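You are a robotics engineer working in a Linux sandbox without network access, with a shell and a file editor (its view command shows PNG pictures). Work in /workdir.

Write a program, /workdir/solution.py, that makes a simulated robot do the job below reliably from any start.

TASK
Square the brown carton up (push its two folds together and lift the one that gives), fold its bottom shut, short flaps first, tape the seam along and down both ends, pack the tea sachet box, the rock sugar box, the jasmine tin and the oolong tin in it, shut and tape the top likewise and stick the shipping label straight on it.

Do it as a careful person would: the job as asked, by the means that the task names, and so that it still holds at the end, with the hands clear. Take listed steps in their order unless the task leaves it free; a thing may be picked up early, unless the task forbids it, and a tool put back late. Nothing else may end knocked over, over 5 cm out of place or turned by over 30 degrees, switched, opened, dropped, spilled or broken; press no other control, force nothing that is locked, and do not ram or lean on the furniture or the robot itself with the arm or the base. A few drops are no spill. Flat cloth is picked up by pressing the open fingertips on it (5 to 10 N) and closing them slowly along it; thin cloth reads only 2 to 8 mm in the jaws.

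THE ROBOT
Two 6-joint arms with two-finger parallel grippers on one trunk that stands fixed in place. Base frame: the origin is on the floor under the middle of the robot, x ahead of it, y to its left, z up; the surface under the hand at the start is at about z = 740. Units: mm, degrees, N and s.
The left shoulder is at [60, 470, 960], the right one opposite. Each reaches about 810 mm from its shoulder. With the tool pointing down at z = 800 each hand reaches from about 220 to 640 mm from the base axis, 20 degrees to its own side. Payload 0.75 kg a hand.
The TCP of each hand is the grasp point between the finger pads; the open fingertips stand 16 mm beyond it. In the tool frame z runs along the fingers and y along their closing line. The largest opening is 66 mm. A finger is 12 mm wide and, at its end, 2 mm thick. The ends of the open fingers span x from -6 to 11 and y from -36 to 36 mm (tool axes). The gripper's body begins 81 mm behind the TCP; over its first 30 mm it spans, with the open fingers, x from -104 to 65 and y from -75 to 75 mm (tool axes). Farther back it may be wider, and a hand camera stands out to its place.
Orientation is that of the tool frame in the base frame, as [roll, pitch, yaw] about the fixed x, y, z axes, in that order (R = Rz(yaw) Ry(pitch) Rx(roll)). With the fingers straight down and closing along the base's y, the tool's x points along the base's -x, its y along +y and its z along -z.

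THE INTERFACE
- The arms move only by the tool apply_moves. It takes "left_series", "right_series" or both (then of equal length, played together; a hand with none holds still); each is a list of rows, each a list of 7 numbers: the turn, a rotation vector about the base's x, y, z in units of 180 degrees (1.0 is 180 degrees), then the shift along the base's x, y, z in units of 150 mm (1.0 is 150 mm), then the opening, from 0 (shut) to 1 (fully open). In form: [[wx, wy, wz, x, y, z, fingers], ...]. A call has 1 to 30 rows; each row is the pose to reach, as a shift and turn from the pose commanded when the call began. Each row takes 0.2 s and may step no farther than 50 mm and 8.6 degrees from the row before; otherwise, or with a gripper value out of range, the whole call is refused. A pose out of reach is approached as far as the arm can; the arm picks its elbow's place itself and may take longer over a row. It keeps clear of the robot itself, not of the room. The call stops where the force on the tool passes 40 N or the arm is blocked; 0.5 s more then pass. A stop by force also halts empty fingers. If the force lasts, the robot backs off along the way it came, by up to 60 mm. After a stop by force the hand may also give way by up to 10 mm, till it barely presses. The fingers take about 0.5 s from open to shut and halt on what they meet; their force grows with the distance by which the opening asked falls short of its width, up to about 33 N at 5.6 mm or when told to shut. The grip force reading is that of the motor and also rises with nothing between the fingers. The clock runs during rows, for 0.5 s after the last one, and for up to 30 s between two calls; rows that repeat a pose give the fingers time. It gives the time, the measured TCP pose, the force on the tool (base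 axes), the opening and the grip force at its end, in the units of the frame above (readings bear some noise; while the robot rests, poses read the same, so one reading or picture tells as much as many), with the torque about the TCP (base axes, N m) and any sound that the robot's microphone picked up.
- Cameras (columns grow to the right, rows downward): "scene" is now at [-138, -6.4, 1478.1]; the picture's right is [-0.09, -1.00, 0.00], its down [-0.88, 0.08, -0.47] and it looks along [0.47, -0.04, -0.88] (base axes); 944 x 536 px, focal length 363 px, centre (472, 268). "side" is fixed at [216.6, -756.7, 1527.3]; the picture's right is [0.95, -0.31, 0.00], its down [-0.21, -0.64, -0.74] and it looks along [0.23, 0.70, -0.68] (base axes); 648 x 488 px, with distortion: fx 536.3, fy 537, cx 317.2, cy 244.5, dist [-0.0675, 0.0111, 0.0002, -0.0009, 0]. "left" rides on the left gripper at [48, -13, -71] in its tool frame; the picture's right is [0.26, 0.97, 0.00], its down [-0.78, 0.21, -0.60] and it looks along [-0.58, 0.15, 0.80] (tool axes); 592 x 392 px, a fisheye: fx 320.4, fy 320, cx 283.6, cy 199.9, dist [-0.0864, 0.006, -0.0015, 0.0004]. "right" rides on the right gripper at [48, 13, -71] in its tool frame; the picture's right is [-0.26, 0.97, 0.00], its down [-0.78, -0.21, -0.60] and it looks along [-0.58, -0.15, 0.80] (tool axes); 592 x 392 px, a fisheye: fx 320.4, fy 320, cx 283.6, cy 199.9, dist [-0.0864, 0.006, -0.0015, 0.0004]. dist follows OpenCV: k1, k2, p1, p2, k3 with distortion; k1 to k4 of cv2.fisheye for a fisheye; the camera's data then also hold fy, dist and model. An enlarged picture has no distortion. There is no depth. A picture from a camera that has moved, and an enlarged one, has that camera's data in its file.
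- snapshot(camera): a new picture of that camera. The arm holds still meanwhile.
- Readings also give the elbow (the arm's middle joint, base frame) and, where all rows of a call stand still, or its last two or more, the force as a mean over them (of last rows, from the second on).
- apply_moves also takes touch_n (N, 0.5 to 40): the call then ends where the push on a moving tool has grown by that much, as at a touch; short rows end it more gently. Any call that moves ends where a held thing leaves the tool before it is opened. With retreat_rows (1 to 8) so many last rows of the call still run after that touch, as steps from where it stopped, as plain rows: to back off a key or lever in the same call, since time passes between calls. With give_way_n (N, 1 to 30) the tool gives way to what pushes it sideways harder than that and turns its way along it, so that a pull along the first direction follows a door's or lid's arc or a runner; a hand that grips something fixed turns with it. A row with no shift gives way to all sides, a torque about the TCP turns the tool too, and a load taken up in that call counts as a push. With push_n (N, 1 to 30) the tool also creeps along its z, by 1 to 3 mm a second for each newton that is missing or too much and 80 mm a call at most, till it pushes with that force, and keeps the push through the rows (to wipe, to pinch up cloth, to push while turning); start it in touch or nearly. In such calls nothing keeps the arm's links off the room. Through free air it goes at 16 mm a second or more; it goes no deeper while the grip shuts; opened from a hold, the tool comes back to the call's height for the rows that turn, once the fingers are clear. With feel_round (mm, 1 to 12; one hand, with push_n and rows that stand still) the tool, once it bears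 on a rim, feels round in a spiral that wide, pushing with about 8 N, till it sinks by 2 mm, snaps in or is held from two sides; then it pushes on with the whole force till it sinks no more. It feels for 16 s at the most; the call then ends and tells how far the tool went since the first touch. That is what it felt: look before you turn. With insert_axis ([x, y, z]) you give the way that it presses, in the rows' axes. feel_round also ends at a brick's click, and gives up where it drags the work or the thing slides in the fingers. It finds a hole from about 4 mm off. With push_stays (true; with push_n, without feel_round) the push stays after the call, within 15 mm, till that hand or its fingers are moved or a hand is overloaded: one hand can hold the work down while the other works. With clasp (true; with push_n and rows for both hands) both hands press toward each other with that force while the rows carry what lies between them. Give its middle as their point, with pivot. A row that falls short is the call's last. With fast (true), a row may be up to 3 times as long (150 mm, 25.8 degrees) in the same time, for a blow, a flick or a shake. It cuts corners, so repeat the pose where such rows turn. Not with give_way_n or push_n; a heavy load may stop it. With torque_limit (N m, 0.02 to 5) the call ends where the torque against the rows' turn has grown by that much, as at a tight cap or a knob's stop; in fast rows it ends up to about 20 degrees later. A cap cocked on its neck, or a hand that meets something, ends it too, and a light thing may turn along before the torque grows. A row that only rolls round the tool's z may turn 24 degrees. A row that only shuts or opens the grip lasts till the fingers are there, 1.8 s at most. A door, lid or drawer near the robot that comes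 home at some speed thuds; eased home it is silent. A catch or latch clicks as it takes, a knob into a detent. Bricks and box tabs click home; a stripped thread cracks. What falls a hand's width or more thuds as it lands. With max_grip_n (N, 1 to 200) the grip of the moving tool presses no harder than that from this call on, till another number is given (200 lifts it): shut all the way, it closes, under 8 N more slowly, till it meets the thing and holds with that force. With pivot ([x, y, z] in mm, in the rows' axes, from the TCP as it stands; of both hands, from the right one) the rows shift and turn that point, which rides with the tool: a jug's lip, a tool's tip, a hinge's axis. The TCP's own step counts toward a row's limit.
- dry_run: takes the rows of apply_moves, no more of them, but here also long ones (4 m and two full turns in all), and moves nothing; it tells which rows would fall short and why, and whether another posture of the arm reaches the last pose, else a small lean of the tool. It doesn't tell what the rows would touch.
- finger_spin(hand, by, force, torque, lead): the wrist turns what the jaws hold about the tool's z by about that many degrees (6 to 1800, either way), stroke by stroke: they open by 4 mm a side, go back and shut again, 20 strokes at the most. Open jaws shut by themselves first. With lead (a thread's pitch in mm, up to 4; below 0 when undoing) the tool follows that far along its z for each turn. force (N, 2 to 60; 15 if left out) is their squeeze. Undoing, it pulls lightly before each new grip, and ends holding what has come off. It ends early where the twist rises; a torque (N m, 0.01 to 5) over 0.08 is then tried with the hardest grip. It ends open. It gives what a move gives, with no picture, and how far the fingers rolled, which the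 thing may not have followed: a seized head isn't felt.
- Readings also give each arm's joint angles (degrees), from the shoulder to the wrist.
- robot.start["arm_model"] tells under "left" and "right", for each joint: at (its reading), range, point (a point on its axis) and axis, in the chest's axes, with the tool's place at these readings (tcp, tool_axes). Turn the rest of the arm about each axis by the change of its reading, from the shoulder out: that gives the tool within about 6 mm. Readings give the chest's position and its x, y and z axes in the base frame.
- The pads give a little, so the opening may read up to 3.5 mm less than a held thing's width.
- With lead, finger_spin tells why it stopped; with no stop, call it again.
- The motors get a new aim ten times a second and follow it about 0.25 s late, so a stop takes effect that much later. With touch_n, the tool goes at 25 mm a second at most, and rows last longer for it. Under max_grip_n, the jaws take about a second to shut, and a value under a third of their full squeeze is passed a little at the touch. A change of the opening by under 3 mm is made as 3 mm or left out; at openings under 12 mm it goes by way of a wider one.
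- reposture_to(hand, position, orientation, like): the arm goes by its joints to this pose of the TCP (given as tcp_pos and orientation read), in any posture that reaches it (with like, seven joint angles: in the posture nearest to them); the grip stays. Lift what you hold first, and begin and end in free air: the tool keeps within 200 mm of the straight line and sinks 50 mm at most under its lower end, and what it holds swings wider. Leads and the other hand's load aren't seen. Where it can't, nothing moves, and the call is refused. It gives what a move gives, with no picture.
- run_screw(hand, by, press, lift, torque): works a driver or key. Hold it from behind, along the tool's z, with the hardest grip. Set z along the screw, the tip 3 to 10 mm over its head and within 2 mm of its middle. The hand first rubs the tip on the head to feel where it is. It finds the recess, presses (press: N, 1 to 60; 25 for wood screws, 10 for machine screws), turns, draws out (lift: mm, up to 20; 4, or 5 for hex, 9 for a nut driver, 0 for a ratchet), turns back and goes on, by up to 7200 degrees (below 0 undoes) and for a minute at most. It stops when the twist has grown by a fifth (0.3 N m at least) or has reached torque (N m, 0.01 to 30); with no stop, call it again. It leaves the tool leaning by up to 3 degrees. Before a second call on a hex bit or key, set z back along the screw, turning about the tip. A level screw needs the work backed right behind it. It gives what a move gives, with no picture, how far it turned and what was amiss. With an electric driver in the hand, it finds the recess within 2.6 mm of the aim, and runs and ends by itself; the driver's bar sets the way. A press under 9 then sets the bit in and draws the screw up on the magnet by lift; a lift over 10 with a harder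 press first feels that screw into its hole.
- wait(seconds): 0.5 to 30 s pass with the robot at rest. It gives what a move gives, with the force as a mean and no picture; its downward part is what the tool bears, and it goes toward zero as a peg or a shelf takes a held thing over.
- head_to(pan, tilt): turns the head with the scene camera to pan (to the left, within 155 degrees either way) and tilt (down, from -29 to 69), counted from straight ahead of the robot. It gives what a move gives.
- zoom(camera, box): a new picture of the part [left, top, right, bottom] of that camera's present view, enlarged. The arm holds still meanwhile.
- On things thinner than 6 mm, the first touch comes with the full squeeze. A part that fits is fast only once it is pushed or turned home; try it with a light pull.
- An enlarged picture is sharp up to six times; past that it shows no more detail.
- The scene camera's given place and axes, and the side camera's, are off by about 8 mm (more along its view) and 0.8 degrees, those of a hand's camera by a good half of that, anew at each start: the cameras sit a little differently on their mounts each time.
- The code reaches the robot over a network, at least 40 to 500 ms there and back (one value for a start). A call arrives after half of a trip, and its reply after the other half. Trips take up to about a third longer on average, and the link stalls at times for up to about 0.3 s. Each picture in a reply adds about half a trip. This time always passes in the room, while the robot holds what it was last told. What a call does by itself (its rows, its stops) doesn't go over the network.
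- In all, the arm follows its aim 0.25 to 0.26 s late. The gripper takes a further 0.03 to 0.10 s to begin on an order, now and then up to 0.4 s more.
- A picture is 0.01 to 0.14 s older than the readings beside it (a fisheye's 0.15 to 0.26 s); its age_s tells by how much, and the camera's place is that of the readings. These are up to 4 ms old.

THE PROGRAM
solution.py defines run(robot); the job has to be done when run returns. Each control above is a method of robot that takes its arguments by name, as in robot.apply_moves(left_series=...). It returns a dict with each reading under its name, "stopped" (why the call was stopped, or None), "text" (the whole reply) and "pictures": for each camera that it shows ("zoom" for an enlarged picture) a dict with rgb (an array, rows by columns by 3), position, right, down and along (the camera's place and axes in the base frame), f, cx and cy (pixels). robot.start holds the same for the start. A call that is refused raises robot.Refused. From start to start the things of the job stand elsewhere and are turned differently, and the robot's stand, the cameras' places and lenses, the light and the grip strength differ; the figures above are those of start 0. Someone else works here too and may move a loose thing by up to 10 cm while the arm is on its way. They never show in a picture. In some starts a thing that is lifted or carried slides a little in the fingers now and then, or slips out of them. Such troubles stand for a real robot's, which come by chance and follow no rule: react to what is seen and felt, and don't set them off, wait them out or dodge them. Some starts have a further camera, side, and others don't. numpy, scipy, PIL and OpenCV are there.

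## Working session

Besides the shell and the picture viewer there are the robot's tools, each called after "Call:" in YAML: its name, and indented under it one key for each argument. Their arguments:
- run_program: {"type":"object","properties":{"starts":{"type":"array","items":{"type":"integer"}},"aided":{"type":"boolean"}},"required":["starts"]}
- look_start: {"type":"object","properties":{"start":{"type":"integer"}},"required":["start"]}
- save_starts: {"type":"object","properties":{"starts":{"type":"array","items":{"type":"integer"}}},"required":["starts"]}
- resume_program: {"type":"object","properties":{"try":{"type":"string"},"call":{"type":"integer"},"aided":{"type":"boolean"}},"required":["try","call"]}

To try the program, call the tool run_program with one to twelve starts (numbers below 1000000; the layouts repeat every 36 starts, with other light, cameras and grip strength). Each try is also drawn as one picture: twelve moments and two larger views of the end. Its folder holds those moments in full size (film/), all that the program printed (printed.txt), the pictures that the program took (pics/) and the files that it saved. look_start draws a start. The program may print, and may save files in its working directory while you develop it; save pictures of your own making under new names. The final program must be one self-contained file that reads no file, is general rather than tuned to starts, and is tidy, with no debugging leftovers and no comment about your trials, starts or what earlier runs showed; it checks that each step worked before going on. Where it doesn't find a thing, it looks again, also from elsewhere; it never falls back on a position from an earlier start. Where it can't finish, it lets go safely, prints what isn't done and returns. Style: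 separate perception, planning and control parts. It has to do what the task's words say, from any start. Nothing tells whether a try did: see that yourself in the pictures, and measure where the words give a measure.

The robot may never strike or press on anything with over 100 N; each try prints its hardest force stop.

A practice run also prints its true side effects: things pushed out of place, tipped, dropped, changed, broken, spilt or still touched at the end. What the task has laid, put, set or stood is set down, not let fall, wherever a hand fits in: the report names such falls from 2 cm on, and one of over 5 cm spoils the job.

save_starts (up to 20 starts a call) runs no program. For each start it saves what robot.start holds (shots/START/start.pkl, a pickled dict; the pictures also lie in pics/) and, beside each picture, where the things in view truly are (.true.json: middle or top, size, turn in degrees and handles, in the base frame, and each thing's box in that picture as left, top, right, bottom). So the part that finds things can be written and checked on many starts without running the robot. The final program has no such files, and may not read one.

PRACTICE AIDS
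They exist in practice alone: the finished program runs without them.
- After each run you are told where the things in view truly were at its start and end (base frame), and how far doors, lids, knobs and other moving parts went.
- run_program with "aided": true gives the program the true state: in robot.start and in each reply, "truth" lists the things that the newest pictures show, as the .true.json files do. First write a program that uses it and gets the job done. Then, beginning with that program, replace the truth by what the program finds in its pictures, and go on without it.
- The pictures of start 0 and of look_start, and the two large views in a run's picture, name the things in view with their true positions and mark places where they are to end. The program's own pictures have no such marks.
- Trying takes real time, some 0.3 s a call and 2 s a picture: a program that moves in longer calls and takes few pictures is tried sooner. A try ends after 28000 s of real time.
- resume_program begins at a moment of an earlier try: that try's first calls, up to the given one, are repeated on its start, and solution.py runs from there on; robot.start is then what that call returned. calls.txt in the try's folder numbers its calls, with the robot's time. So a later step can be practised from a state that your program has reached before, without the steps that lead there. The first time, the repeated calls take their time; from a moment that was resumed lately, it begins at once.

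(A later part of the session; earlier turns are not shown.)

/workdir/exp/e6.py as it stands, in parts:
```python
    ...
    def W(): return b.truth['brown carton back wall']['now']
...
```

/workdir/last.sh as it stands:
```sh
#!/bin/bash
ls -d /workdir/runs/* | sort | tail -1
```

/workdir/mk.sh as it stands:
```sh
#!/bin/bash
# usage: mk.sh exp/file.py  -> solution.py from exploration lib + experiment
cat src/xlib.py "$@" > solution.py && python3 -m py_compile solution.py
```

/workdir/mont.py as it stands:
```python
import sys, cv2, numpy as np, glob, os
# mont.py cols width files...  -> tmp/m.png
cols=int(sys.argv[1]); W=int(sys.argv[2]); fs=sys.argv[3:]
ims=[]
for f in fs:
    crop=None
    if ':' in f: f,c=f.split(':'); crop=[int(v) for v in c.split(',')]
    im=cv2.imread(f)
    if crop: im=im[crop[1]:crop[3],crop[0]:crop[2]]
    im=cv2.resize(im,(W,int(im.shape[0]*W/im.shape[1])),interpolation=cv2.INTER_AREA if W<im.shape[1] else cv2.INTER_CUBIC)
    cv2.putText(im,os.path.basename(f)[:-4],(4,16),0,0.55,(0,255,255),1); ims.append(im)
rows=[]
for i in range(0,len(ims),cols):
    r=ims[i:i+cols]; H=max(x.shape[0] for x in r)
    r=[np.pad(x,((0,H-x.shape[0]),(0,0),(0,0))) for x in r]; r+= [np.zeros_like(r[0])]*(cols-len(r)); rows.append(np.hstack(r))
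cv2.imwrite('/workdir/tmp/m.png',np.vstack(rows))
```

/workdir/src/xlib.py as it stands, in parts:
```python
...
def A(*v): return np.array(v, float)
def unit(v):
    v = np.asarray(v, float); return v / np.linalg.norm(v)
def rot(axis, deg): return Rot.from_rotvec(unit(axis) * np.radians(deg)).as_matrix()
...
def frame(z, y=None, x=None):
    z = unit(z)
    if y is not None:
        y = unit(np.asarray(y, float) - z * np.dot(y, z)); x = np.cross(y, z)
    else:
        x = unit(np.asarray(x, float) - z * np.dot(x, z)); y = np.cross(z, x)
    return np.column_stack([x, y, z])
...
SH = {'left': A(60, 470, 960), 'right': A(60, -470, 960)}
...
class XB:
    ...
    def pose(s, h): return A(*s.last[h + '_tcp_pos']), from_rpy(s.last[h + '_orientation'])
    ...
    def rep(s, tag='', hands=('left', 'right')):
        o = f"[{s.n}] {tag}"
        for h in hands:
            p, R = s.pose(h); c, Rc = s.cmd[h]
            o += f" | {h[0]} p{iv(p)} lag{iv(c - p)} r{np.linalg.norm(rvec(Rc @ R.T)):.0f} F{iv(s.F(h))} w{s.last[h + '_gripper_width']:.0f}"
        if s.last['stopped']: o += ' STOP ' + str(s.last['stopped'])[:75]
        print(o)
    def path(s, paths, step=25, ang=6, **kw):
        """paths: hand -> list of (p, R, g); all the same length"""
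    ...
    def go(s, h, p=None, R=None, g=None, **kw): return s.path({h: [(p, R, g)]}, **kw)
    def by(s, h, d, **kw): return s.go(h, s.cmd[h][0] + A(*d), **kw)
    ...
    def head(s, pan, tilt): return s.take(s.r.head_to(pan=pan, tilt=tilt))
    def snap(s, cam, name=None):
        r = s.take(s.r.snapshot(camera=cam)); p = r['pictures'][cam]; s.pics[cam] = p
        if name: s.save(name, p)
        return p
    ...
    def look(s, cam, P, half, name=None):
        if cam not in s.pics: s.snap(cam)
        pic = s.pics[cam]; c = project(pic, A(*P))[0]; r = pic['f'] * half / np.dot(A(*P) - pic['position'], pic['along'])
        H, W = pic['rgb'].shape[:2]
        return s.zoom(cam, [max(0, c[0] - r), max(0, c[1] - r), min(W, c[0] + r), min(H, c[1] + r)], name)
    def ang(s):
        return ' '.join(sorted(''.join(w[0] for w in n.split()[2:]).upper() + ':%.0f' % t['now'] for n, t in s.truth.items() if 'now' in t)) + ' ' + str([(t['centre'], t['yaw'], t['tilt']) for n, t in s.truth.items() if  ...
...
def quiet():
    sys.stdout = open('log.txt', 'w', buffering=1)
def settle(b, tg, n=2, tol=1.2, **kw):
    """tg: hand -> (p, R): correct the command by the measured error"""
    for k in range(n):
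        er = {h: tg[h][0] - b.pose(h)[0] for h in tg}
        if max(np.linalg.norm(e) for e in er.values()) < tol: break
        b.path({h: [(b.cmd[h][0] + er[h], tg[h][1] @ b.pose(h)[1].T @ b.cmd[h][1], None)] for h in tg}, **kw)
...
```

View /workdir/tmp/m.png

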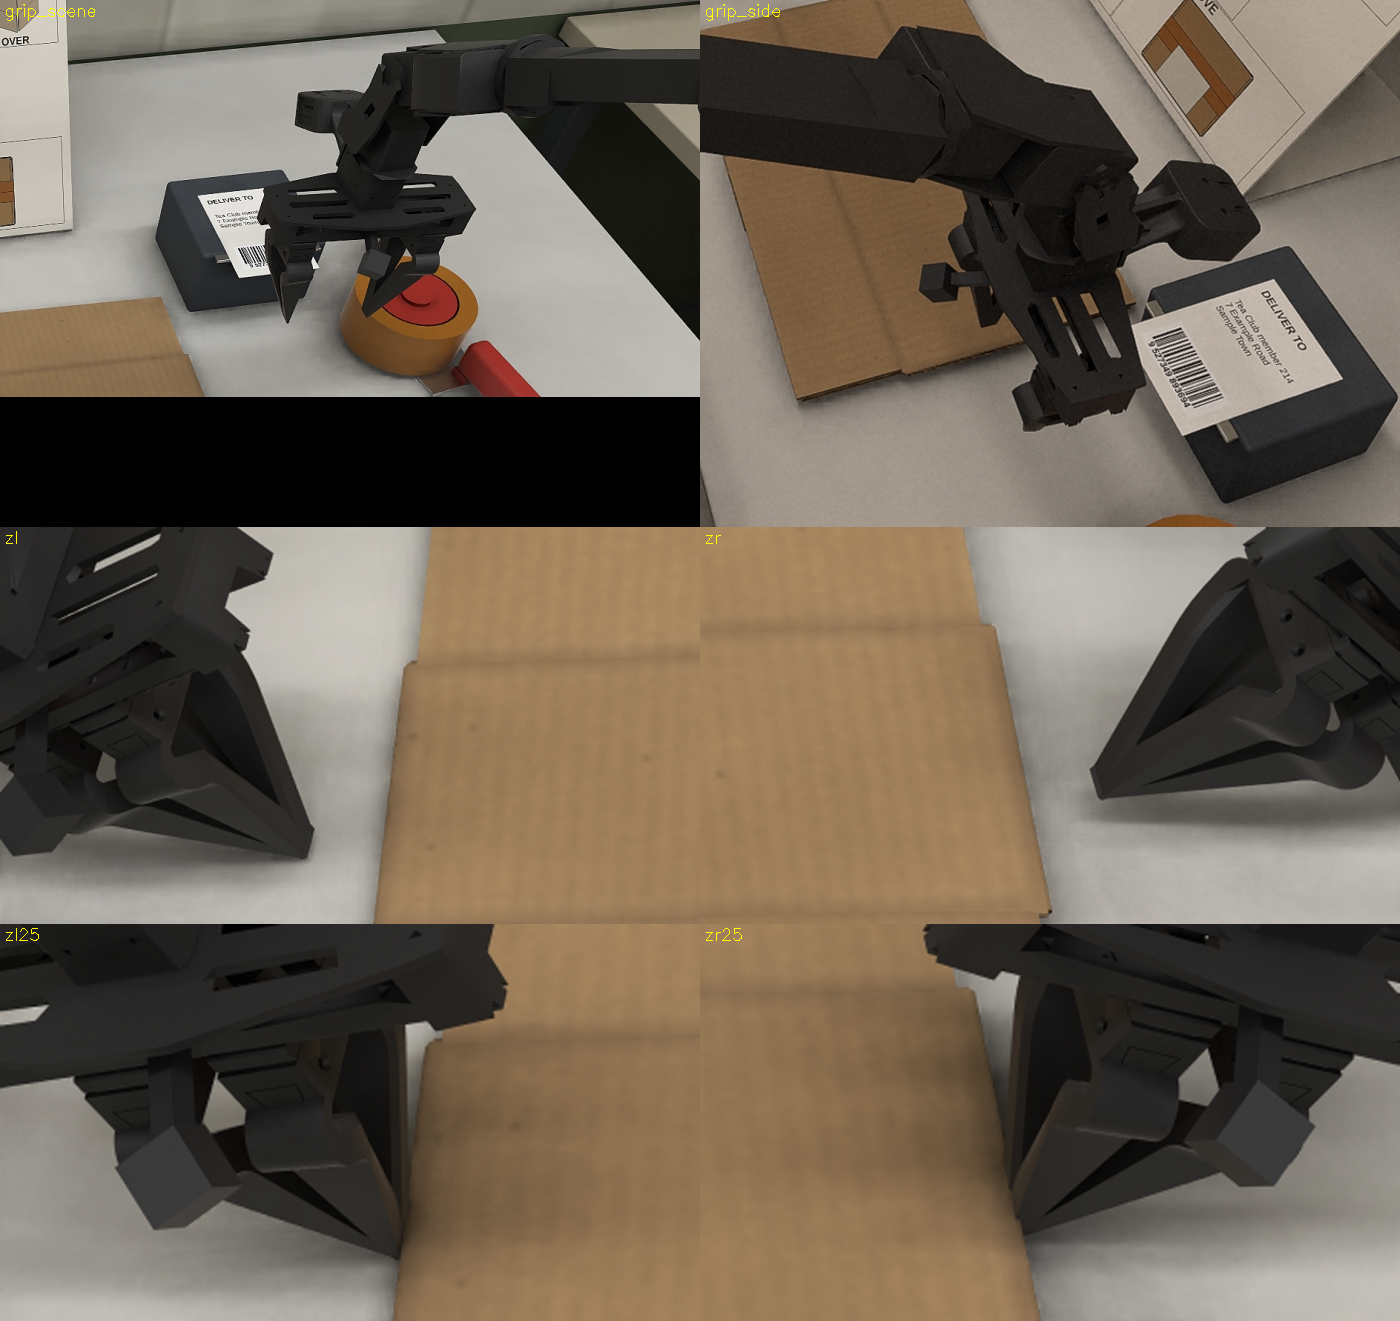

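```bash
cd /workdir; cat runs/009_start5/calls.txt | head -16 | cut -c1-150; cat exp/e6.py | head -40; cat > exp/e12.py <<'EOF'
def run(robot):
    quiet()
    b = XB(robot)
    for h in SH:
        b.snap(h, h)
        p, R = b.pose(h)
        w = b.last[h + '_gripper_width'] / 2
        b.look(h, p + R @ A(0, -w if h == 'right' else 0, 14), 16, h + 'z')
    b.snap('scene')
    b.rep(); print(W(b), b.ang())
EOF
./mk.sh exp/e12.py
```

```text
1 1.4 s head_to
2 1.7 s snapshot
3 5.4 s apply_moves
4 6.7 s apply_moves
5 7.7 s apply_moves
6 8.9 s apply_moves
7 10.3 s apply_moves
8 11.8 s apply_moves
9 13.2 s apply_moves
10 14.6 s apply_moves
11 14.9 s zoom
12 15.4 s zoom
13 16.9 s apply_moves
14 18.1 s apply_moves
15 19.1 s apply_moves
16 20.2 s apply_moves
def run(robot):
    quiet()
    b = XB(robot); b.take(robot.start)
    b.head(0, 52); b.snap('scene')
    def W(): return b.truth['brown carton back wall']['now']
    tl = tr = 36
    RL = rot(X, -tl) @ DOWN; RR = rot(X, tr) @ DOWN
    for hl, hr in ((0.5, 8), (0.5, 6), (0.5, 10), (0.5, 4), (2, 7), (0, 9)):
        name = f'{hl}_{hr}'
        c = A(*b.truth['brown carton back wall']['pivot']); d = A(*b.truth['brown carton left wall']['pivot']); a = d + unit(d - c) * 150
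        sl, sr = 16 * np.sin(np.radians(tl)), 16 * np.sin(np.radians(tr))
        TL = A(a[0], a[1] + sl + 14, 755.6 + hl); TR = A(c[0], c[1] - sr - 14, 755 + hr)
        L = TL + A(0, 0, 15); Rr = TR + A(0, 0, 15)
        b.path({'left': [(L, RL, 0)], 'right': [(Rr, RR, 0)]})
        for k in range(3):
            if k == 2: TL[1] -= 6; TR[1] += 6
            L += TL - b.pose('left')[0]; Rr += TR - b.pose('right')[0]
            b.path({'left': [(L, RL, 0)], 'right': [(Rr, RR, 0)]})
        b.rep(name)
        for k, (dy, dz) in enumerate(((12, 0), (6, 6), (4, 12), (2, 8))):
            L[1] -= dy; Rr[1] += dy; Rr[2] += dz; L[0] -= dy * 0.3; Rr[0] -= dy * 0.15
            b.path({'left': [(L, RL, 0)] * 2, 'right': [(Rr, RR, 0)] * 2}, step=8); 
            if k in (0, 3): b.rep(name); print('   ', W(), b.truth['brown carton back wall']['centre'])
            if b.last['stopped'] or W() < 175: break
        b.look('scene', (380, a[1], 750), 40, 'zl' + name); b.look('scene', (380, c[1], 760), 40, 'zr' + name)
        if W() < 175: b.rep('OPEN'); return
        pl, pr = b.pose('left')[0], b.pose('right')[0]
        b.path({'left': [(pl + A(0, 15, 5), RL, 0)], 'right': [((pr[0], pr[1] - 20, 760), RR, 0)]})
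```

Call:
resume_program:
  try: "015_start5"
  call: 13
  aided: true

```text
start 5: the program ran to its end; ended at 22 s after 5 calls; force stops 0; side effects: parcel is still touched; parcel right is still touched; parcel does not stay where it was left; picture: runs/016_start5/film.png
truly, at the start (base frame, mm): brown carton middle [380.0, 45.0, 742.0], turned -90.0 degrees; tea sachet box middle [346.0, 427.0, 761.0], turned 17.0 degrees; brown carton inside top [335.0, 45.0, 818.0], turned -90.0 degrees; rock sugar box middle [562.0, 319.0, 758.0], turned -14.0 degrees; jasmine tin middle [309.0, 283.0, 761.0], turned -109.0 degrees; oolong tin middle [415.0, 312.0, 761.0], turned -56.0 degrees; shipping label middle [535.0, -300.0, 815.0], turned -90.0 degrees; brown carton back wall middle [380.0, -105.0, 751.0], turned to 178.0 degrees (shut 90.0, open 0.0); brown carton back bottom flap middle [291.0, -105.0, 751.0], turned to 0.0 degrees (shut 90.0, open 0.0); brown carton right bottom flap middle [295.0, -140.0, 744.0], turned to -0.0 degrees (shut 90.0, open 0.0); brown carton back top flap middle [469.0, -105.0, 751.0], turned to 0.0 degrees (shut 90.0, open 0.0); brown carton front bottom flap middle [291.0, 45.0, 742.0], turned to 0.0 degrees (shut 90.0, open 0.0); brown carton left wall middle [380.0, 80.0, 748.0], turned to 2.0 degrees (shut 90.0, open 0.0); brown carton left bottom flap middle [295.0, 80.0, 748.0], turned to 0.0 degrees (shut 90.0, open 0.0); brown carton front top flap middle [469.0, 45.0, 742.0], turned to 0.0 degrees (shut 90.0, open 0.0); brown carton left top flap middle [465.0, 80.0, 748.0], turned to 0.0 degrees (shut 90.0, open 0.0)
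truly, at the end (base frame, mm): brown carton middle [386.0, 42.0, 747.0], turned -91.0 degrees; tea sachet box middle [346.0, 427.0, 761.0], turned 17.0 degrees; brown carton inside top [341.0, 46.0, 823.0], turned -91.0 degrees; rock sugar box middle [562.0, 319.0, 758.0], turned -14.0 degrees; jasmine tin middle [309.0, 283.0, 761.0], turned -109.0 degrees; oolong tin middle [415.0, 312.0, 761.0], turned -56.0 degrees; shipping label middle [535.0, -300.0, 815.0], turned -90.0 degrees; brown carton right wall middle [382.0, -143.0, 758.0], turned to 2.0 degrees (shut 90.0, open 0.0); brown carton left wall middle [387.0, 77.0, 752.0], turned to 2.0 degrees (shut 90.0, open 0.0); brown carton back wall middle [383.0, -107.0, 763.0], turned to 178.0 degrees (shut 90.0, open 0.0); brown carton right bottom flap middle [297.0, -141.0, 757.0], turned to -0.0 degrees (shut 90.0, open 0.0); brown carton right top flap middle [467.0, -144.0, 758.0], turned to -0.0 degrees (shut 90.0, open 0.0); brown carton left bottom flap middle [302.0, 79.0, 752.0], turned to 0.0 degrees (shut 90.0, open 0.0); brown carton left top flap middle [471.0, 76.0, 752.0], turned to 0.0 degrees (shut 90.0, open 0.0); brown carton back bottom flap middle [294.0, -105.0, 762.0], turned to 0.0 degrees (shut 90.0, open 0.0); brown carton back top flap middle [472.0, -109.0, 763.0], turned to 0.0 degrees (shut 90.0, open 0.0)
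truly, parts that move: brown carton back wall turns from 90 (shut) to 0 (open) degrees: 178 at the start, 178 to 178 on the way, 178 at the end; brown carton back bottom flap turns from 90 (shut) to 0 (open) degrees: 0 at the start, 0 to 0 on the way, 0 at the end; brown carton right bottom flap turns from 90 (shut) to 0 (open) degrees: -0 at the start, -0 to -0 on the way, -0 at the end; brown carton back top flap turns from 90 (shut) to 0 (open) degrees: 0 at the start, 0 to 0 on the way, 0 at the end; brown carton front bottom flap turns from 90 (shut) to 0 (open) degrees: 0 at the start, 0 to 0.1 on the way, 0.1 at the end; brown carton left wall turns from 90 (shut) to 0 (open) degrees: 2 at the start, 2 to 2 on the way, 2 at the end; brown carton left bottom flap turns from 90 (shut) to 0 (open) degrees: 0 at the start, 0 to 0 on the way, 0 at the end; brown carton front top flap turns from 90 (shut) to 0 (open) degrees: 0 at the start, 0 to 0 on the way, 0 at the end
```

Call:
resume_program:
  try: "009_start5"
  call: 8
  aided: true

```text
start 5: the program ran to its end; ended at 15 s after 5 calls; force stops 0; side effects: parcel is still touched; parcel right is still touched; parcel back is still touched; picture: runs/017_start5/film.png
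truly, at the start (base frame, mm): brown carton middle [380.0, 45.0, 742.0], turned -90.0 degrees; tea sachet box middle [346.0, 427.0, 761.0], turned 17.0 degrees; brown carton inside top [335.0, 45.0, 818.0], turned -90.0 degrees; rock sugar box middle [562.0, 319.0, 758.0], turned -14.0 degrees; jasmine tin middle [309.0, 283.0, 761.0], turned -109.0 degrees; oolong tin middle [415.0, 312.0, 761.0], turned -56.0 degrees; shipping label middle [535.0, -300.0, 815.0], turned -90.0 degrees; brown carton back wall middle [380.0, -105.0, 751.0], turned to 178.0 degrees (shut 90.0, open 0.0); brown carton back bottom flap middle [291.0, -105.0, 751.0], turned to 0.0 degrees (shut 90.0, open 0.0); brown carton right bottom flap middle [295.0, -140.0, 744.0], turned to -0.0 degrees (shut 90.0, open 0.0); brown carton back top flap middle [469.0, -105.0, 751.0], turned to 0.0 degrees (shut 90.0, open 0.0); brown carton front bottom flap middle [291.0, 45.0, 742.0], turned to 0.0 degrees (shut 90.0, open 0.0); brown carton left wall middle [380.0, 80.0, 748.0], turned to 2.0 degrees (shut 90.0, open 0.0); brown carton left bottom flap middle [295.0, 80.0, 748.0], turned to 0.0 degrees (shut 90.0, open 0.0); brown carton front top flap middle [469.0, 45.0, 742.0], turned to 0.0 degrees (shut 90.0, open 0.0); brown carton left top flap middle [465.0, 80.0, 748.0], turned to 0.0 degrees (shut 90.0, open 0.0)
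truly, at the end (base frame, mm): brown carton middle [382.0, 46.0, 742.0], turned -90.0 degrees; tea sachet box middle [346.0, 427.0, 761.0], turned 17.0 degrees; brown carton inside top [337.0, 46.0, 819.0], turned -90.0 degrees; rock sugar box middle [562.0, 319.0, 758.0], turned -14.0 degrees; jasmine tin middle [309.0, 283.0, 761.0], turned -109.0 degrees; oolong tin middle [415.0, 312.0, 761.0], turned -56.0 degrees; shipping label middle [535.0, -300.0, 815.0], turned -90.0 degrees; brown carton left wall middle [382.0, 81.0, 749.0], turned to 2.0 degrees (shut 90.0, open 0.0); brown carton right wall middle [382.0, -139.0, 744.0], turned to 2.0 degrees (shut 90.0, open 0.0); brown carton left bottom flap middle [297.0, 81.0, 749.0], turned to 0.0 degrees (shut 90.0, open 0.0); brown carton right bottom flap middle [297.0, -139.0, 744.0], turned to -0.0 degrees (shut 90.0, open 0.0); brown carton back wall middle [382.0, -104.0, 751.0], turned to 178.0 degrees (shut 90.0, open 0.0); brown carton left top flap middle [467.0, 81.0, 749.0], turned to 0.0 degrees (shut 90.0, open 0.0); brown carton front bottom flap middle [293.0, 46.0, 742.0], turned to 0.0 degrees (shut 90.0, open 0.0); brown carton back bottom flap middle [293.0, -104.0, 751.0], turned to 0.0 degrees (shut 90.0, open 0.0); brown carton back top flap middle [471.0, -104.0, 751.0], turned to 0.0 degrees (shut 90.0, open 0.0)
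truly, parts that move: brown carton back wall turns from 90 (shut) to 0 (open) degrees: 178 at the start, 178 to 178 on the way, 178 at the end; brown carton back bottom flap turns from 90 (shut) to 0 (open) degrees: 0 at the start, 0 to 0 on the way, 0 at the end; brown carton right bottom flap turns from 90 (shut) to 0 (open) degrees: -0 at the start, -0 to -0 on the way, -0 at the end; brown carton back top flap turns from 90 (shut) to 0 (open) degrees: 0 at the start, 0 to 0 on the way, 0 at the end; brown carton front bottom flap turns from 90 (shut) to 0 (open) degrees: 0 at the start, 0 to 0 on the way, 0 at the end; brown carton left wall turns from 90 (shut) to 0 (open) degrees: 2 at the start, 2 to 2 on the way, 2 at the end; brown carton left bottom flap turns from 90 (shut) to 0 (open) degrees: 0 at the start, 0 to 0 on the way, 0 at the end; brown carton front top flap turns from 90 (shut) to 0 (open) degrees: 0 at the start, 0 to 0.1 on the way, 0.1 at the end
```

```bash
cd /workdir; cat runs/016*/log.txt runs/017*/log.txt; python3 mont.py 4 420 runs/016_start5/{left,leftz,right,rightz}.png runs/017_start5/{left,leftz,right,rightz}.png
```

```text
[5]  | l p(388,167,756) lag(0,0,0) r0 F(-6,24,18) w0 | r p(383,-202,797) lag(0,0,0) r0 F(-0,-17,-3) w66
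2.0 BBF:0 BTF:0 BW:178 LBF:0 LTF:0 LW:2 RBF:-0 RTF:-0 RW:2 [([386.0, 42.0, 747.0], -91.0, 3)]
[5]  | l p(382,171,756) lag(0,0,0) r0 F(-8,26,19) w0 | r p(382,-232,761) lag(0,0,0) r0 F(-2,-21,10) w0
2.0 BBF:0 BTF:0 BW:178 FBF:0 LBF:0 LTF:0 LW:2 RBF:-0 RW:2 [([382.0, 46.0, 742.0], -90.0, 0)]
```

View /workdir/tmp/m.png

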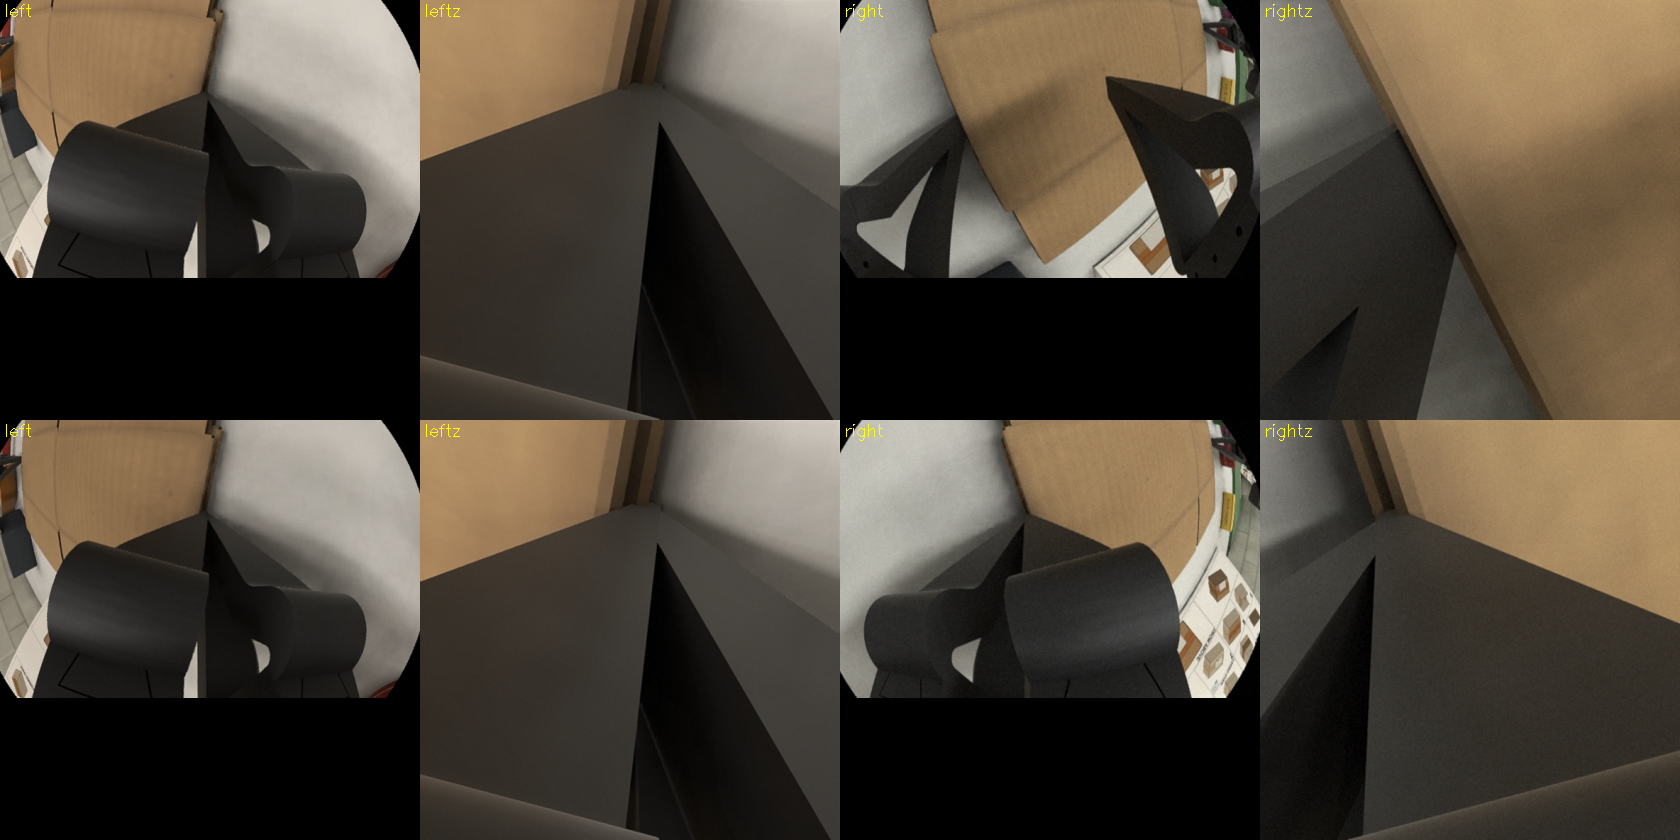

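```bash
cd /workdir; cat > exp/e13.py <<'EOF'
def folds(b):
    c = A(*b.truth['brown carton back wall']['pivot']); d = A(*b.truth['brown carton left wall']['pivot']); u = unit((d - c) * A(1, 1, 0))
    return c + u * 370, c, u
def run(robot):
    quiet()
    b = XB(robot)
    b.head(0, 52); b.snap('scene')
    zt = {}; tilt = 28
    for hr, ov in ((7, 10), (5.5, 10), (8.5, 10), (4, 10), (10, 10), (7, 6), (7, 15), (5.5, 15), (8.5, 15)):
        a, c, u = folds(b); w = np.cross(u, Z); a[2] = c[2] = 740
        R = {'left': rot(w, -tilt) @ frame(-Z, y=u), 'right': rot(w, tilt) @ frame(-Z, y=u)}
        tip = A(0, 0, 16)
        P = {'left': a + u * 12 - R['left'] @ tip, 'right': c - u * 14 - R['right'] @ tip}
        b.path({h: [(P[h] + Z * 30, R[h], 0)] for h in SH})
        settle(b, {h: (P[h] + Z * 18, R[h]) for h in SH}, n=1)
        if not zt:
            for h in SH:
                c0 = b.cmd[h]; p0 = b.pose(h)[0]
                b.by(h, (0, 0, -25), touch_n=6); zt[h] = b.pose(h)[0][2]; print(h, 'table', zt[h] - P[h][2]); b.cmd[h] = (c0[0] + Z * (b.pose(h)[0] - p0)[2], c0[1])
                b.by(h, (0, 0, 35))
        P['left'][2] = zt['left'] + 0.3; P['right'][2] = zt['right'] + hr
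        settle(b, {h: (P[h] + Z * 6, R[h]) for h in SH}, n=1)
        P['left'] -= u * 7; P['right'] += u * 7
        settle(b, {h: (P[h], R[h]) for h in SH}, n=2); b.rep(f'hr {hr} ov {ov} dz {[float(round(b.pose(h)[0][2] - zt[h], 1)) for h in SH]}')
        L, C = b.cmd['left'][0] - u * (2 + ov/2), b.cmd['right'][0] + u * (4 + ov)
        b.path({'left': [(L, None, None)] * 2, 'right': [(C + Z * 1, None, None)] * 2}, step=6); b.rep(f'push dz {[float(round(b.pose(h)[0][2] - zt[h], 1)) for h in SH]}')
        b.go('right', C + Z * 45 + u * 4, step=6); b.rep('lift'); print('   W', W(b), b.ang()[-40:])
        b.go('right', C + Z * 6, step=8)
        b.path({'left': [(L + u * 25, None, None)], 'right': [(C - u * 35, None, None)]}, step=8)
        a2, c2, u2 = folds(b); print('   moved', (a2 - a), W(b))
        if np.linalg.norm((a2 - a)[:2]) > 14 or abs(c2[2] - 749) > 6: break
EOF
./mk.sh exp/e13.py
```

```text
(no output)
```

Call:
run_program:
  starts: [5]
  aided: true

```text
start 5: the program ran to its end; ended at 51 s after 33 calls; force stops 1, the hardest at 41 N; side effects: parcel right is still touched; parcel back is still touched; picture: runs/018_start5/film.png
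truly, at the start (base frame, mm): brown carton middle [380.0, 45.0, 742.0], turned -90.0 degrees; tea sachet box middle [346.0, 427.0, 761.0], turned 17.0 degrees; brown carton inside top [335.0, 45.0, 818.0], turned -90.0 degrees; rock sugar box middle [562.0, 319.0, 758.0], turned -14.0 degrees; jasmine tin middle [309.0, 283.0, 761.0], turned -109.0 degrees; oolong tin middle [415.0, 312.0, 761.0], turned -56.0 degrees; shipping label middle [535.0, -300.0, 815.0], turned -90.0 degrees; brown carton back wall middle [380.0, -105.0, 751.0], turned to 178.0 degrees (shut 90.0, open 0.0); brown carton back bottom flap middle [291.0, -105.0, 751.0], turned to 0.0 degrees (shut 90.0, open 0.0); brown carton right bottom flap middle [295.0, -140.0, 744.0], turned to -0.0 degrees (shut 90.0, open 0.0); brown carton back top flap middle [469.0, -105.0, 751.0], turned to 0.0 degrees (shut 90.0, open 0.0); brown carton front bottom flap middle [291.0, 45.0, 742.0], turned to 0.0 degrees (shut 90.0, open 0.0); brown carton left wall middle [380.0, 80.0, 748.0], turned to 2.0 degrees (shut 90.0, open 0.0); brown carton left bottom flap middle [295.0, 80.0, 748.0], turned to 0.0 degrees (shut 90.0, open 0.0); brown carton front top flap middle [469.0, 45.0, 742.0], turned to 0.0 degrees (shut 90.0, open 0.0); brown carton left top flap middle [465.0, 80.0, 748.0], turned to 0.0 degrees (shut 90.0, open 0.0)
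truly, at the end (base frame, mm): brown carton middle [378.0, 6.0, 746.0], turned -89.0 degrees; tea sachet box middle [346.0, 427.0, 761.0], turned 17.0 degrees; brown carton inside top [332.0, 3.0, 822.0], turned -89.0 degrees; rock sugar box middle [562.0, 319.0, 758.0], turned -14.0 degrees; jasmine tin middle [309.0, 283.0, 761.0], turned -109.0 degrees; oolong tin middle [415.0, 312.0, 761.0], turned -56.0 degrees; shipping label middle [535.0, -300.0, 815.0], turned -90.0 degrees; brown carton right wall middle [381.0, -179.0, 743.0], turned to 2.0 degrees (shut 90.0, open 0.0); brown carton right bottom flap middle [296.0, -180.0, 742.0], turned to 0.7 degrees (shut 90.0, open 0.0); brown carton back wall middle [380.0, -144.0, 750.0], turned to 178.0 degrees (shut 90.0, open 0.0); brown carton back bottom flap middle [291.0, -145.0, 749.0], turned to -0.4 degrees (shut 90.0, open 0.0); brown carton left wall middle [377.0, 41.0, 754.0], turned to 2.0 degrees (shut 90.0, open 0.0); brown carton back top flap middle [469.0, -143.0, 751.0], turned to 0.0 degrees (shut 90.0, open 0.0); brown carton left top flap middle [462.0, 42.0, 755.0], turned to -0.0 degrees (shut 90.0, open 0.0); brown carton left bottom flap middle [292.0, 40.0, 753.0], turned to -0.3 degrees (shut 90.0, open 0.0); red tape gun middle [414.0, -441.0, 769.0], turned 10.0 degrees
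truly, parts that move: brown carton back wall turns from 90 (shut) to 0 (open) degrees: 178 at the start, 175.6 to 178 on the way, 178 at the end; brown carton back bottom flap turns from 90 (shut) to 0 (open) degrees: 0 at the start, -0.4 to 0 on the way, -0.4 at the end; brown carton right bottom flap turns from 90 (shut) to 0 (open) degrees: -0 at the start, -0 to 0.7 on the way, 0.7 at the end; brown carton back top flap turns from 90 (shut) to 0 (open) degrees: 0 at the start, 0 to 0 on the way, 0 at the end; brown carton front bottom flap turns from 90 (shut) to 0 (open) degrees: 0 at the start, 0 to 0.5 on the way, 0.5 at the end; brown carton left wall turns from 90 (shut) to 0 (open) degrees: 2 at the start, 2 to 4.4 on the way, 2 at the end; brown carton left bottom flap turns from 90 (shut) to 0 (open) degrees: 0 at the start, -0.3 to 0 on the way, -0.3 at the end; brown carton front top flap turns from 90 (shut) to 0 (open) degrees: 0 at the start, 0 to 0.5 on the way, 0.4 at the end
```

```bash
cd /workdir; cat $(./last.sh)/log.txt
```

```text
left table 3.572838514257228
right table 2.2728385142571597
[11] hr 7 ov 10 dz [-0.3, 6.0] | l p(379,170,757) lag(5,-8,2) r1 F(-7,10,12) w0 | r p(381,-228,762) lag(6,4,-12) r1 F(-3,-2,2) w0
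[12] push dz [-0.2, 5.5] | l p(384,167,758) lag(1,-12,2) r2 F(-8,16,13) w0 | r p(384,-226,762) lag(3,16,-10) r1 F(-4,-17,7) w0
[13] lift | l p(384,166,758) lag(0,-11,2) r2 F(-6,13,12) w0 | r p(382,-223,789) lag(6,16,7) r2 F(0,-9,-3) w0
   W 4.400000000000006 BF:-0 [([383.0, 46.0, 748.0], -90.0, 3)]
   moved [-3.7 -1.  10. ] 2.4000000000000057
[20] hr 5.5 ov 10 dz [1.2, 5.5] | l p(380,165,759) lag(15,30,-10) r3 F(-1,-34,1) w0 | r p(381,-231,762) lag(7,-24,-24) r4 F(0,31,-1) w0
[21] push dz [-0.5, 4.7] | l p(380,166,757) lag(14,21,-8) r2 F(-6,-20,7) w0 | r p(380,-228,761) lag(8,-13,-22) r3 F(-3,16,6) w0
[22] lift | l p(381,166,758) lag(13,21,-9) r2 F(-6,-21,8) w0 | r p(379,-225,789) lag(9,-12,-6) r2 F(0,22,-5) w0
   W 2.4000000000000057 RBF:0 [([379.0, 45.0, 750.0], -90.0, 4)]
   moved [-0.6  2.   9. ] 2.1999999999999886
[29] hr 8.5 ov 10 dz [0.1, 8.1] | l p(375,168,758) lag(5,29,-16) r3 F(-2,-30,-1) w0 | r p(373,-227,764) lag(3,-25,-13) r2 F(-2,32,0) w0
[30] push dz [-0.3, 5.8] | l p(377,168,757) lag(4,21,-15) r3 F(-4,-17,7) w0 | r p(376,-226,762) lag(0,-13,-9) r1 F(-2,16,1) w0
[31] lift | l p(377,168,757) lag(3,21,-15) r3 F(-4,-18,8) w0 | r p(373,-222,793) lag(3,-13,4) r1 F(1,20,-6) w0
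   W 2.6999999999999886 RBF:0 [([375.0, 47.0, 750.0], -91.0, 4)]
   moved [ -0.4 -40.1   5. ] 2.0
```

```bash
cd /workdir; cat exp/e7.py; for r in 011 012 013 014; do echo == $r; head -24 runs/${r}_start5/log.txt | cut -c1-190; done; cat runs/010_start5/printed.txt | cut -c1-190
```

```text
def run(robot):
    quiet()
    b = XB(robot); b.n = 10
    RL = rot(X, -36) @ DOWN; RR = rot(X, 36) @ DOWN
    b.cmd = {'left': (A(385.3 - 8.3, 169.4 - 22.4, 755.6 - 1.8), RL), 'right': (A(380.1 + 1.1, -231.9 + 25.5, 767.2 + 12.2), RR)}; b.g = {'left': 0, 'right': 0}
    b.snap('scene')
    C0 = b.cmd['right'][0].copy(); L0 = b.cmd['left'][0].copy()
    for th, rel in ((8, 0), (15, 2), (25, 8), (40, 12), (55, 15), (70, 15), (80, 15), (90, 15)):
        t, t0 = np.radians(th), np.radians(3.9)
        b.path({'right': [(C0 + A(0, 150 * (np.cos(t0) - np.cos(t)) - rel, 150 * (np.sin(t) - np.sin(t0))), RR, 0)], 'left': [(L0 + A(0, rel, 0), RL, 0)]}, step=8); b.rep(th); print('    ', b.ang())
    b.snap('scene', 's1'); b.snap('side', 'd1')
== 011
[21] r off | l p(384,167,755) lag(-7,-5,-1) r2 F(4,3,4) w0 | r p(381,-131,924) lag(0,-0,6) r1 F(4,3,-0) w0
BBF:0 BTF:0 BW:137 FBF:0 LBF:0 LTF:0 LW:43 RBF:-0 RW:43 [([383.0, 39.0, 742.0], -91.0, 0)]
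[23] l off | l p(370,200,860) lag(7,-2,14) r2 F(-0,0,-2) w0 | r p(380,-132,924) lag(1,0,6) r1 F(4,3,0) w0
BBF:0 BTF:0 BW:137 LBF:0 LTF:0 LW:43 RBF:-0 RTF:-0 RW:43 [([383.0, 39.0, 742.0], -91.0, 0)]
BBF:0 BTF:0 BW:137 LBF:0 LTF:0 LW:43 RBF:-0 RTF:-0 RW:43 [([383.0, 39.0, 742.0], -91.0, 0)]
BBF:0 BTF:0 BW:137 LBF:0 LTF:0 LW:43 RBF:-0 RTF:-0 RW:43 [([383.0, 39.0, 742.0], -91.0, 0)]
BBF:0 BTF:0 BW:137 FBF:0 LBF:0 LTF:0 LW:43 RBF:-0 RW:43 [([383.0, 39.0, 742.0], -91.0, 0)]
{'brown carton': {'name': 'brown carton', 'centre': [383.0, 39.0, 742.0], 'size': [220.0, 101.0, 4.0], 'yaw': -91.0, 'tilt': 0, 'foot_top_z': [740.0, 743.0]}, 'tea sachet box': {'name': 'tea
== 012
[29] pre | l p(227,130,818) lag(69,-109,-109) r1 F(-0,3,2) w0 | r p(379,-133,924) lag(2,1,5) r1 F(2,2,-2) w0
[30] pin | l p(227,130,818) lag(69,-109,-121) r1 F(-0,1,1) w0 | r p(379,-133,924) lag(2,1,5) r1 F(2,0,-1) w0
[33] 90 | r p(377,-87,889) lag(3,3,-7) r1 F(-4,-2,0) w0
   held BBF:0 BTF:0 BW:137 FBF:0 LBF:0 LW:43 RBF:-0 RTF:-0 RW:43 [([386.0, 107.0, 742.0], -91.0, 0)]
   free BBF:0 BTF:0 BW:138 FBF:0 LBF:0 LW:42 RBF:-0 RTF:-0 RW:42 [([386.0, 107.0, 742.0], -91.0, 0)]
[35] 110 | r p(374,-46,880) lag(6,5,-5) r1 F(-2,-3,0) w0
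   held BBF:0 BTF:0 BW:138 FBF:0 LBF:0 LW:42 RBF:-0 RTF:-0 RW:42 [([386.0, 107.0, 742.0], -91.0, 0)]
   free BBF:0 BTF:0 BW:138 FBF:0 LBF:0 LW:42 RBF:-0 RTF:-0 RW:42 [([386.0, 107.0, 742.0], -91.0, 0)]
[37] 130 | r p(378,-9,859) lag(2,6,-5) r0 F(-3,-4,1) w0
   held BBF:0 BTF:0 BW:143 FBF:0 LBF:0 LW:37 RBF:-0 RTF:-0 RW:37 [([387.0, 124.0, 742.0], -92.0, 0)]
   free BBF:0 BTF:0 BW:147 FBF:0 LBF:0 LW:33 RBF:-0 RTF:-0 RW:33 [([387.0, 124.0, 742.0], -92.0, 0)]
[39] 150 | r p(376,20,826) lag(4,7,-4) r0 F(-3,-5,1) w0
   held BBF:0 BTF:0 BW:158 FBF:0 LBF:0 LW:22 RBF:-0 RTF:-0 RW:22 [([388.0, 149.0, 742.0], -92.0, 0)]
   free BBF:0 BTF:0 BW:156 FBF:0 LBF:0 LW:24 RBF:-0 RTF:-0 RW:24 [([387.0, 149.0, 742.0], -92.0, 0)]
[41] 165 | r p(377,33,797) lag(3,6,-5) r1 F(-3,-4,2) w0
   held BBF:0 BTF:0 BW:170 FBF:0 LBF:0 LW:10 RBF:-0 RTF:-0 RW:10 [([385.0, 163.0, 742.0], -91.0, 0)]
   free BBF:0 BTF:0 BW:164 FBF:0 LBF:0 LW:16 RBF:-0 RTF:-0 RW:16 [([385.0, 161.0, 742.0], -91.0, 0)]
== 013
time_s: 42.3
left_tcp_pos: [226.8, 130.1, 818.1]
left_orientation: [179.9, 40.4, 147.2]
left_contact_force: [-0.2, 2.3, 1.9]
left_moment: [-0.02, 0.12, -0.07]
left_gripper_width: 0.0
left_gripper_force: 25.2
left_joint angles: [77.9, 14.9, 0.0, 137.0, -95.2, 27.6, 133.3]
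left_elbow: [87.9, 338.2, 1234.9]
left hand out of reach, approached as far as the arm can: row 1 (row 1: the arm would meet the robot's body; short by 24.0 mm and 0.0 degrees)
right_tcp_pos: [379.2, -132.7, 924.5]
right_orientation: [144.3, -1.1, 179.5]
right_contact_force: [2.1, 2.1, -1.5]
right_moment: [-0.05, -0.02, -0.04]
right_gripper_width: 0.0
right_gripper_force: 25.9
right_joint angles: [34.5, 14.0, 0.0, 106.1, 42.0, 46.7, 9.3]
right_elbow: [167.3, -396.0, 1237.2]
left joints allow a turn about the tool's z of: [0.0, -40.0]
chest position: [0.0, 0.2, 960.1]
chest axes: [[1.0, 0.0, 0.0], [0.0, 1.0, 0.0], [0.0, 0.0, 1.0]]
head pan, tilt: [0.1, 52.1]
left hand would fall short: row 2 (row 2: the arm would meet the robot's body; short by 21.0 mm and 0.0 degrees; no clear posture reaches the last pose from here; it does with the tool turne
== 014
BBF:0 BTF:0 BW:124 FBF:0 LBF:0 LTF:0 LW:56 RBF:-0 RW:56 [([383.0, 40.0, 742.0], -91.0, 0)]
BBF:0 BTF:0 BW:117 FBF:0 LBF:0 LTF:0 LW:63 RBF:-0 RW:63 [([382.0, 40.0, 743.0], -91.0, 0)]
[20] l off | l p(375,188,755) lag(2,4,4) r1 F(2,-5,1) w0 | r p(377,-148,896) lag(4,40,18) r1 F(-0,-2,0) w0
BBF:0 BTF:0 BW:129 FBF:0 LBF:0 LTF:0 LW:51 RBF:-0 RW:51 [([374.0, 61.0, 748.0], -90.0, 3)]
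BBF:0 BTF:0 BW:128 FBF:0 LBF:0 LTF:0 LW:52 RBF:-0 RW:52 [([376.0, 99.0, 869.0], -91.0, 29)]
[379. -41. 932.]
[23] top | l p(380,32,965) lag(0,0,0) r0 F(-4,4,-2) w66 | r p(378,-148,896) lag(3,40,18) r1 F(-1,-2,-1) w0 STOP stopped in row 2 (left hand): the force on the tool changed by as much as w
BBF:-0 BTF:0 BW:73 FBF:2 LBF:0 LTF:0 LW:107 RBF:-0 RW:107 [([428.0, 6.0, 853.0], -108.0, 83)]
BBF:-0 BTF:0 BW:99 FBF:1 LBF:0 LTF:0 LW:81 RBF:0 RW:81 [([419.0, 3.0, 852.0], -93.0, 81)]
[25] 95 | l p(380,63,955) lag(0,5,7) r2 F(4,-4,-0) w66
  held BBF:-0 BTF:0 BW:107 FBF:1 LBF:0 LTF:0 LW:73 RBF:0 RW:73 [([420.0, 18.0, 848.0], -93.0, 73)]
  free BBF:-0 BTF:0 BW:108 FBF:1 LBF:0 LTF:0 LW:72 RBF:0 RW:72 [([420.0, 19.0, 847.0], -93.0, 72)]
  touch BBF:-0 BTF:1 BW:90 FBF:2 LBF:0 LTF:0 LW:90 RBF:0 RW:90 [([430.0, -69.0, 853.0], 115.0, 90)]
[29] 115 | l p(425,6,878) lag(-3,-1,-7) r1 F(6,-2,7) w66
  held BBF:-0 BTF:1 BW:107 FBF:2 LBF:0 LTF:0 LW:73 RBF:0 RW:73 [([433.0, -38.0, 848.0], -95.0, 73)]
  free BBF:-0 BTF:1 BW:109 FBF:1 LBF:0 LTF:0 LW:71 RBF:0 RW:71 [([432.0, -37.0, 847.0], -95.0, 71)]
   !! left hand out of reach, approached as far as the arm can: row 4 (row 4: the arm is stretched; short by 12.0 mm and 0.0 degrees)
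  touch BBF:-0 BTF:2 BW:93 FBF:2 LBF:0 LTF:0 LW:87 RBF:0 RW:87 [([431.0, -74.0, 853.0], -93.0, 87)]
[34] 135 | l p(420,55,837) lag(2,-1,13) r1 F(4,-4,-1) w66
  held BBF:-0 BTF:2 BW:130 FBF:1 LBF:0 LTF:0 LW:50 RBF:1 RW:50 [([431.0, -16.0, 826.0], -91.0, 50)]
  free BBF:-0 BTF:2 BW:125 FBF:1 LBF:0 LTF:0 LW:55 RBF:1 RW:55 [([431.0, -24.0, 833.0], -91.0, 55)]
   !! left hand out of reach, approached as far as the arm can: row 6 (row 6: the arm is stretched; short by 18.0 mm and 0.0 degrees)
  touch BBF:-0 BTF:2 BW:95 FBF:1 LBF:0 LTF:0 LW:85 RBF:1 RW:85 [([430.0, -75.0, 855.0], -92.0, 86)]
[40] 155 | l p(431,86,804) lag(4,-1,5) r1 F(4,-2,-1) w65
```

```bash
cd /workdir
cat > exp/e14.py <<'EOF'
def folds(b):
    c = A(*b.truth['brown carton back wall']['pivot']); d = A(*b.truth['brown carton left wall']['pivot']); u = unit((d - c) * A(1, 1, 0))
    return c + u * 370, c, u
def run(robot):
    quiet()
    b = XB(robot)
    b.head(0, 52); b.snap('scene')
    zt = {}; tilt = 18
    for hr, ov in ((5, 10), (3.5, 10), (6.5, 10), (2, 10), (8, 10), (5, 6), (5, 15), (0, 10)):
        a, c, u = folds(b); w = np.cross(u, Z); a[2] = c[2] = 740
        R = {'left': rot(w, -tilt) @ frame(-Z, x=u), 'right': rot(w, tilt) @ frame(-Z, x=-u)}
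        tip = A(-6, 0, 16)
        P = {'left': a + u * 12 + Z * 3.7 - R['left'] @ tip, 'right': c - u * 14 + Z * 3.7 - R['right'] @ tip}
        b.path({h: [(P[h] + Z * 30, R[h], 0.1)] for h in SH})
        settle(b, {h: (P[h] + Z * 18, R[h]) for h in SH}, n=1)
        if not zt:
            for h in SH:
                c0 = b.cmd[h]; p0 = b.pose(h)[0]
                b.by(h, (0, 0, -25), touch_n=6); zt[h] = b.pose(h)[0][2]; print(h, 'table', zt[h] - P[h][2]); b.cmd[h] = (c0[0] + Z * (b.pose(h)[0] - p0)[2], c0[1])
                b.by(h, (0, 0, 35))
        P['left'][2] = zt['left'] + 0.3; P['right'][2] = zt['right'] + hr
        settle(b, {h: (P[h] + Z * 6, R[h]) for h in SH}, n=1)
        P['left'] -= u * 7; P['right'] += u * 7
        settle(b, {h: (P[h], R[h]) for h in SH}, n=2); b.rep(f'hr {hr} ov {ov} dz {[float(round(b.pose(h)[0][2] - zt[h], 1)) for h in SH]}')
        L, C = b.cmd['left'][0] - u * (2 + ov/2), b.cmd['right'][0] + u * (4 + ov)
        b.path({'left': [(L, None, None)] * 2, 'right': [(C + Z * 1, None, None)] * 2}, step=6); b.rep(f'push dz {[float(round(b.pose(h)[0][2] - zt[h], 1)) for h in SH]}')
        b.go('right', C + Z * 45 + u * 4, step=6); b.rep('lift'); print('   W', W(b), b.ang()[-40:])
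        b.go('right', C + Z * 6, step=8)
        b.path({'left': [(L + u * 25, None, None)], 'right': [(C - u * 35, None, None)]}, step=8)
        a2, c2, u2 = folds(b); print('   moved', (c2 - c), W(b))
        if np.linalg.norm((a2 - a)[:2]) > 14 or abs(c2[2] - 749) > 6: break
EOF
./mk.sh exp/e14.py
```

```text
(no output)
```

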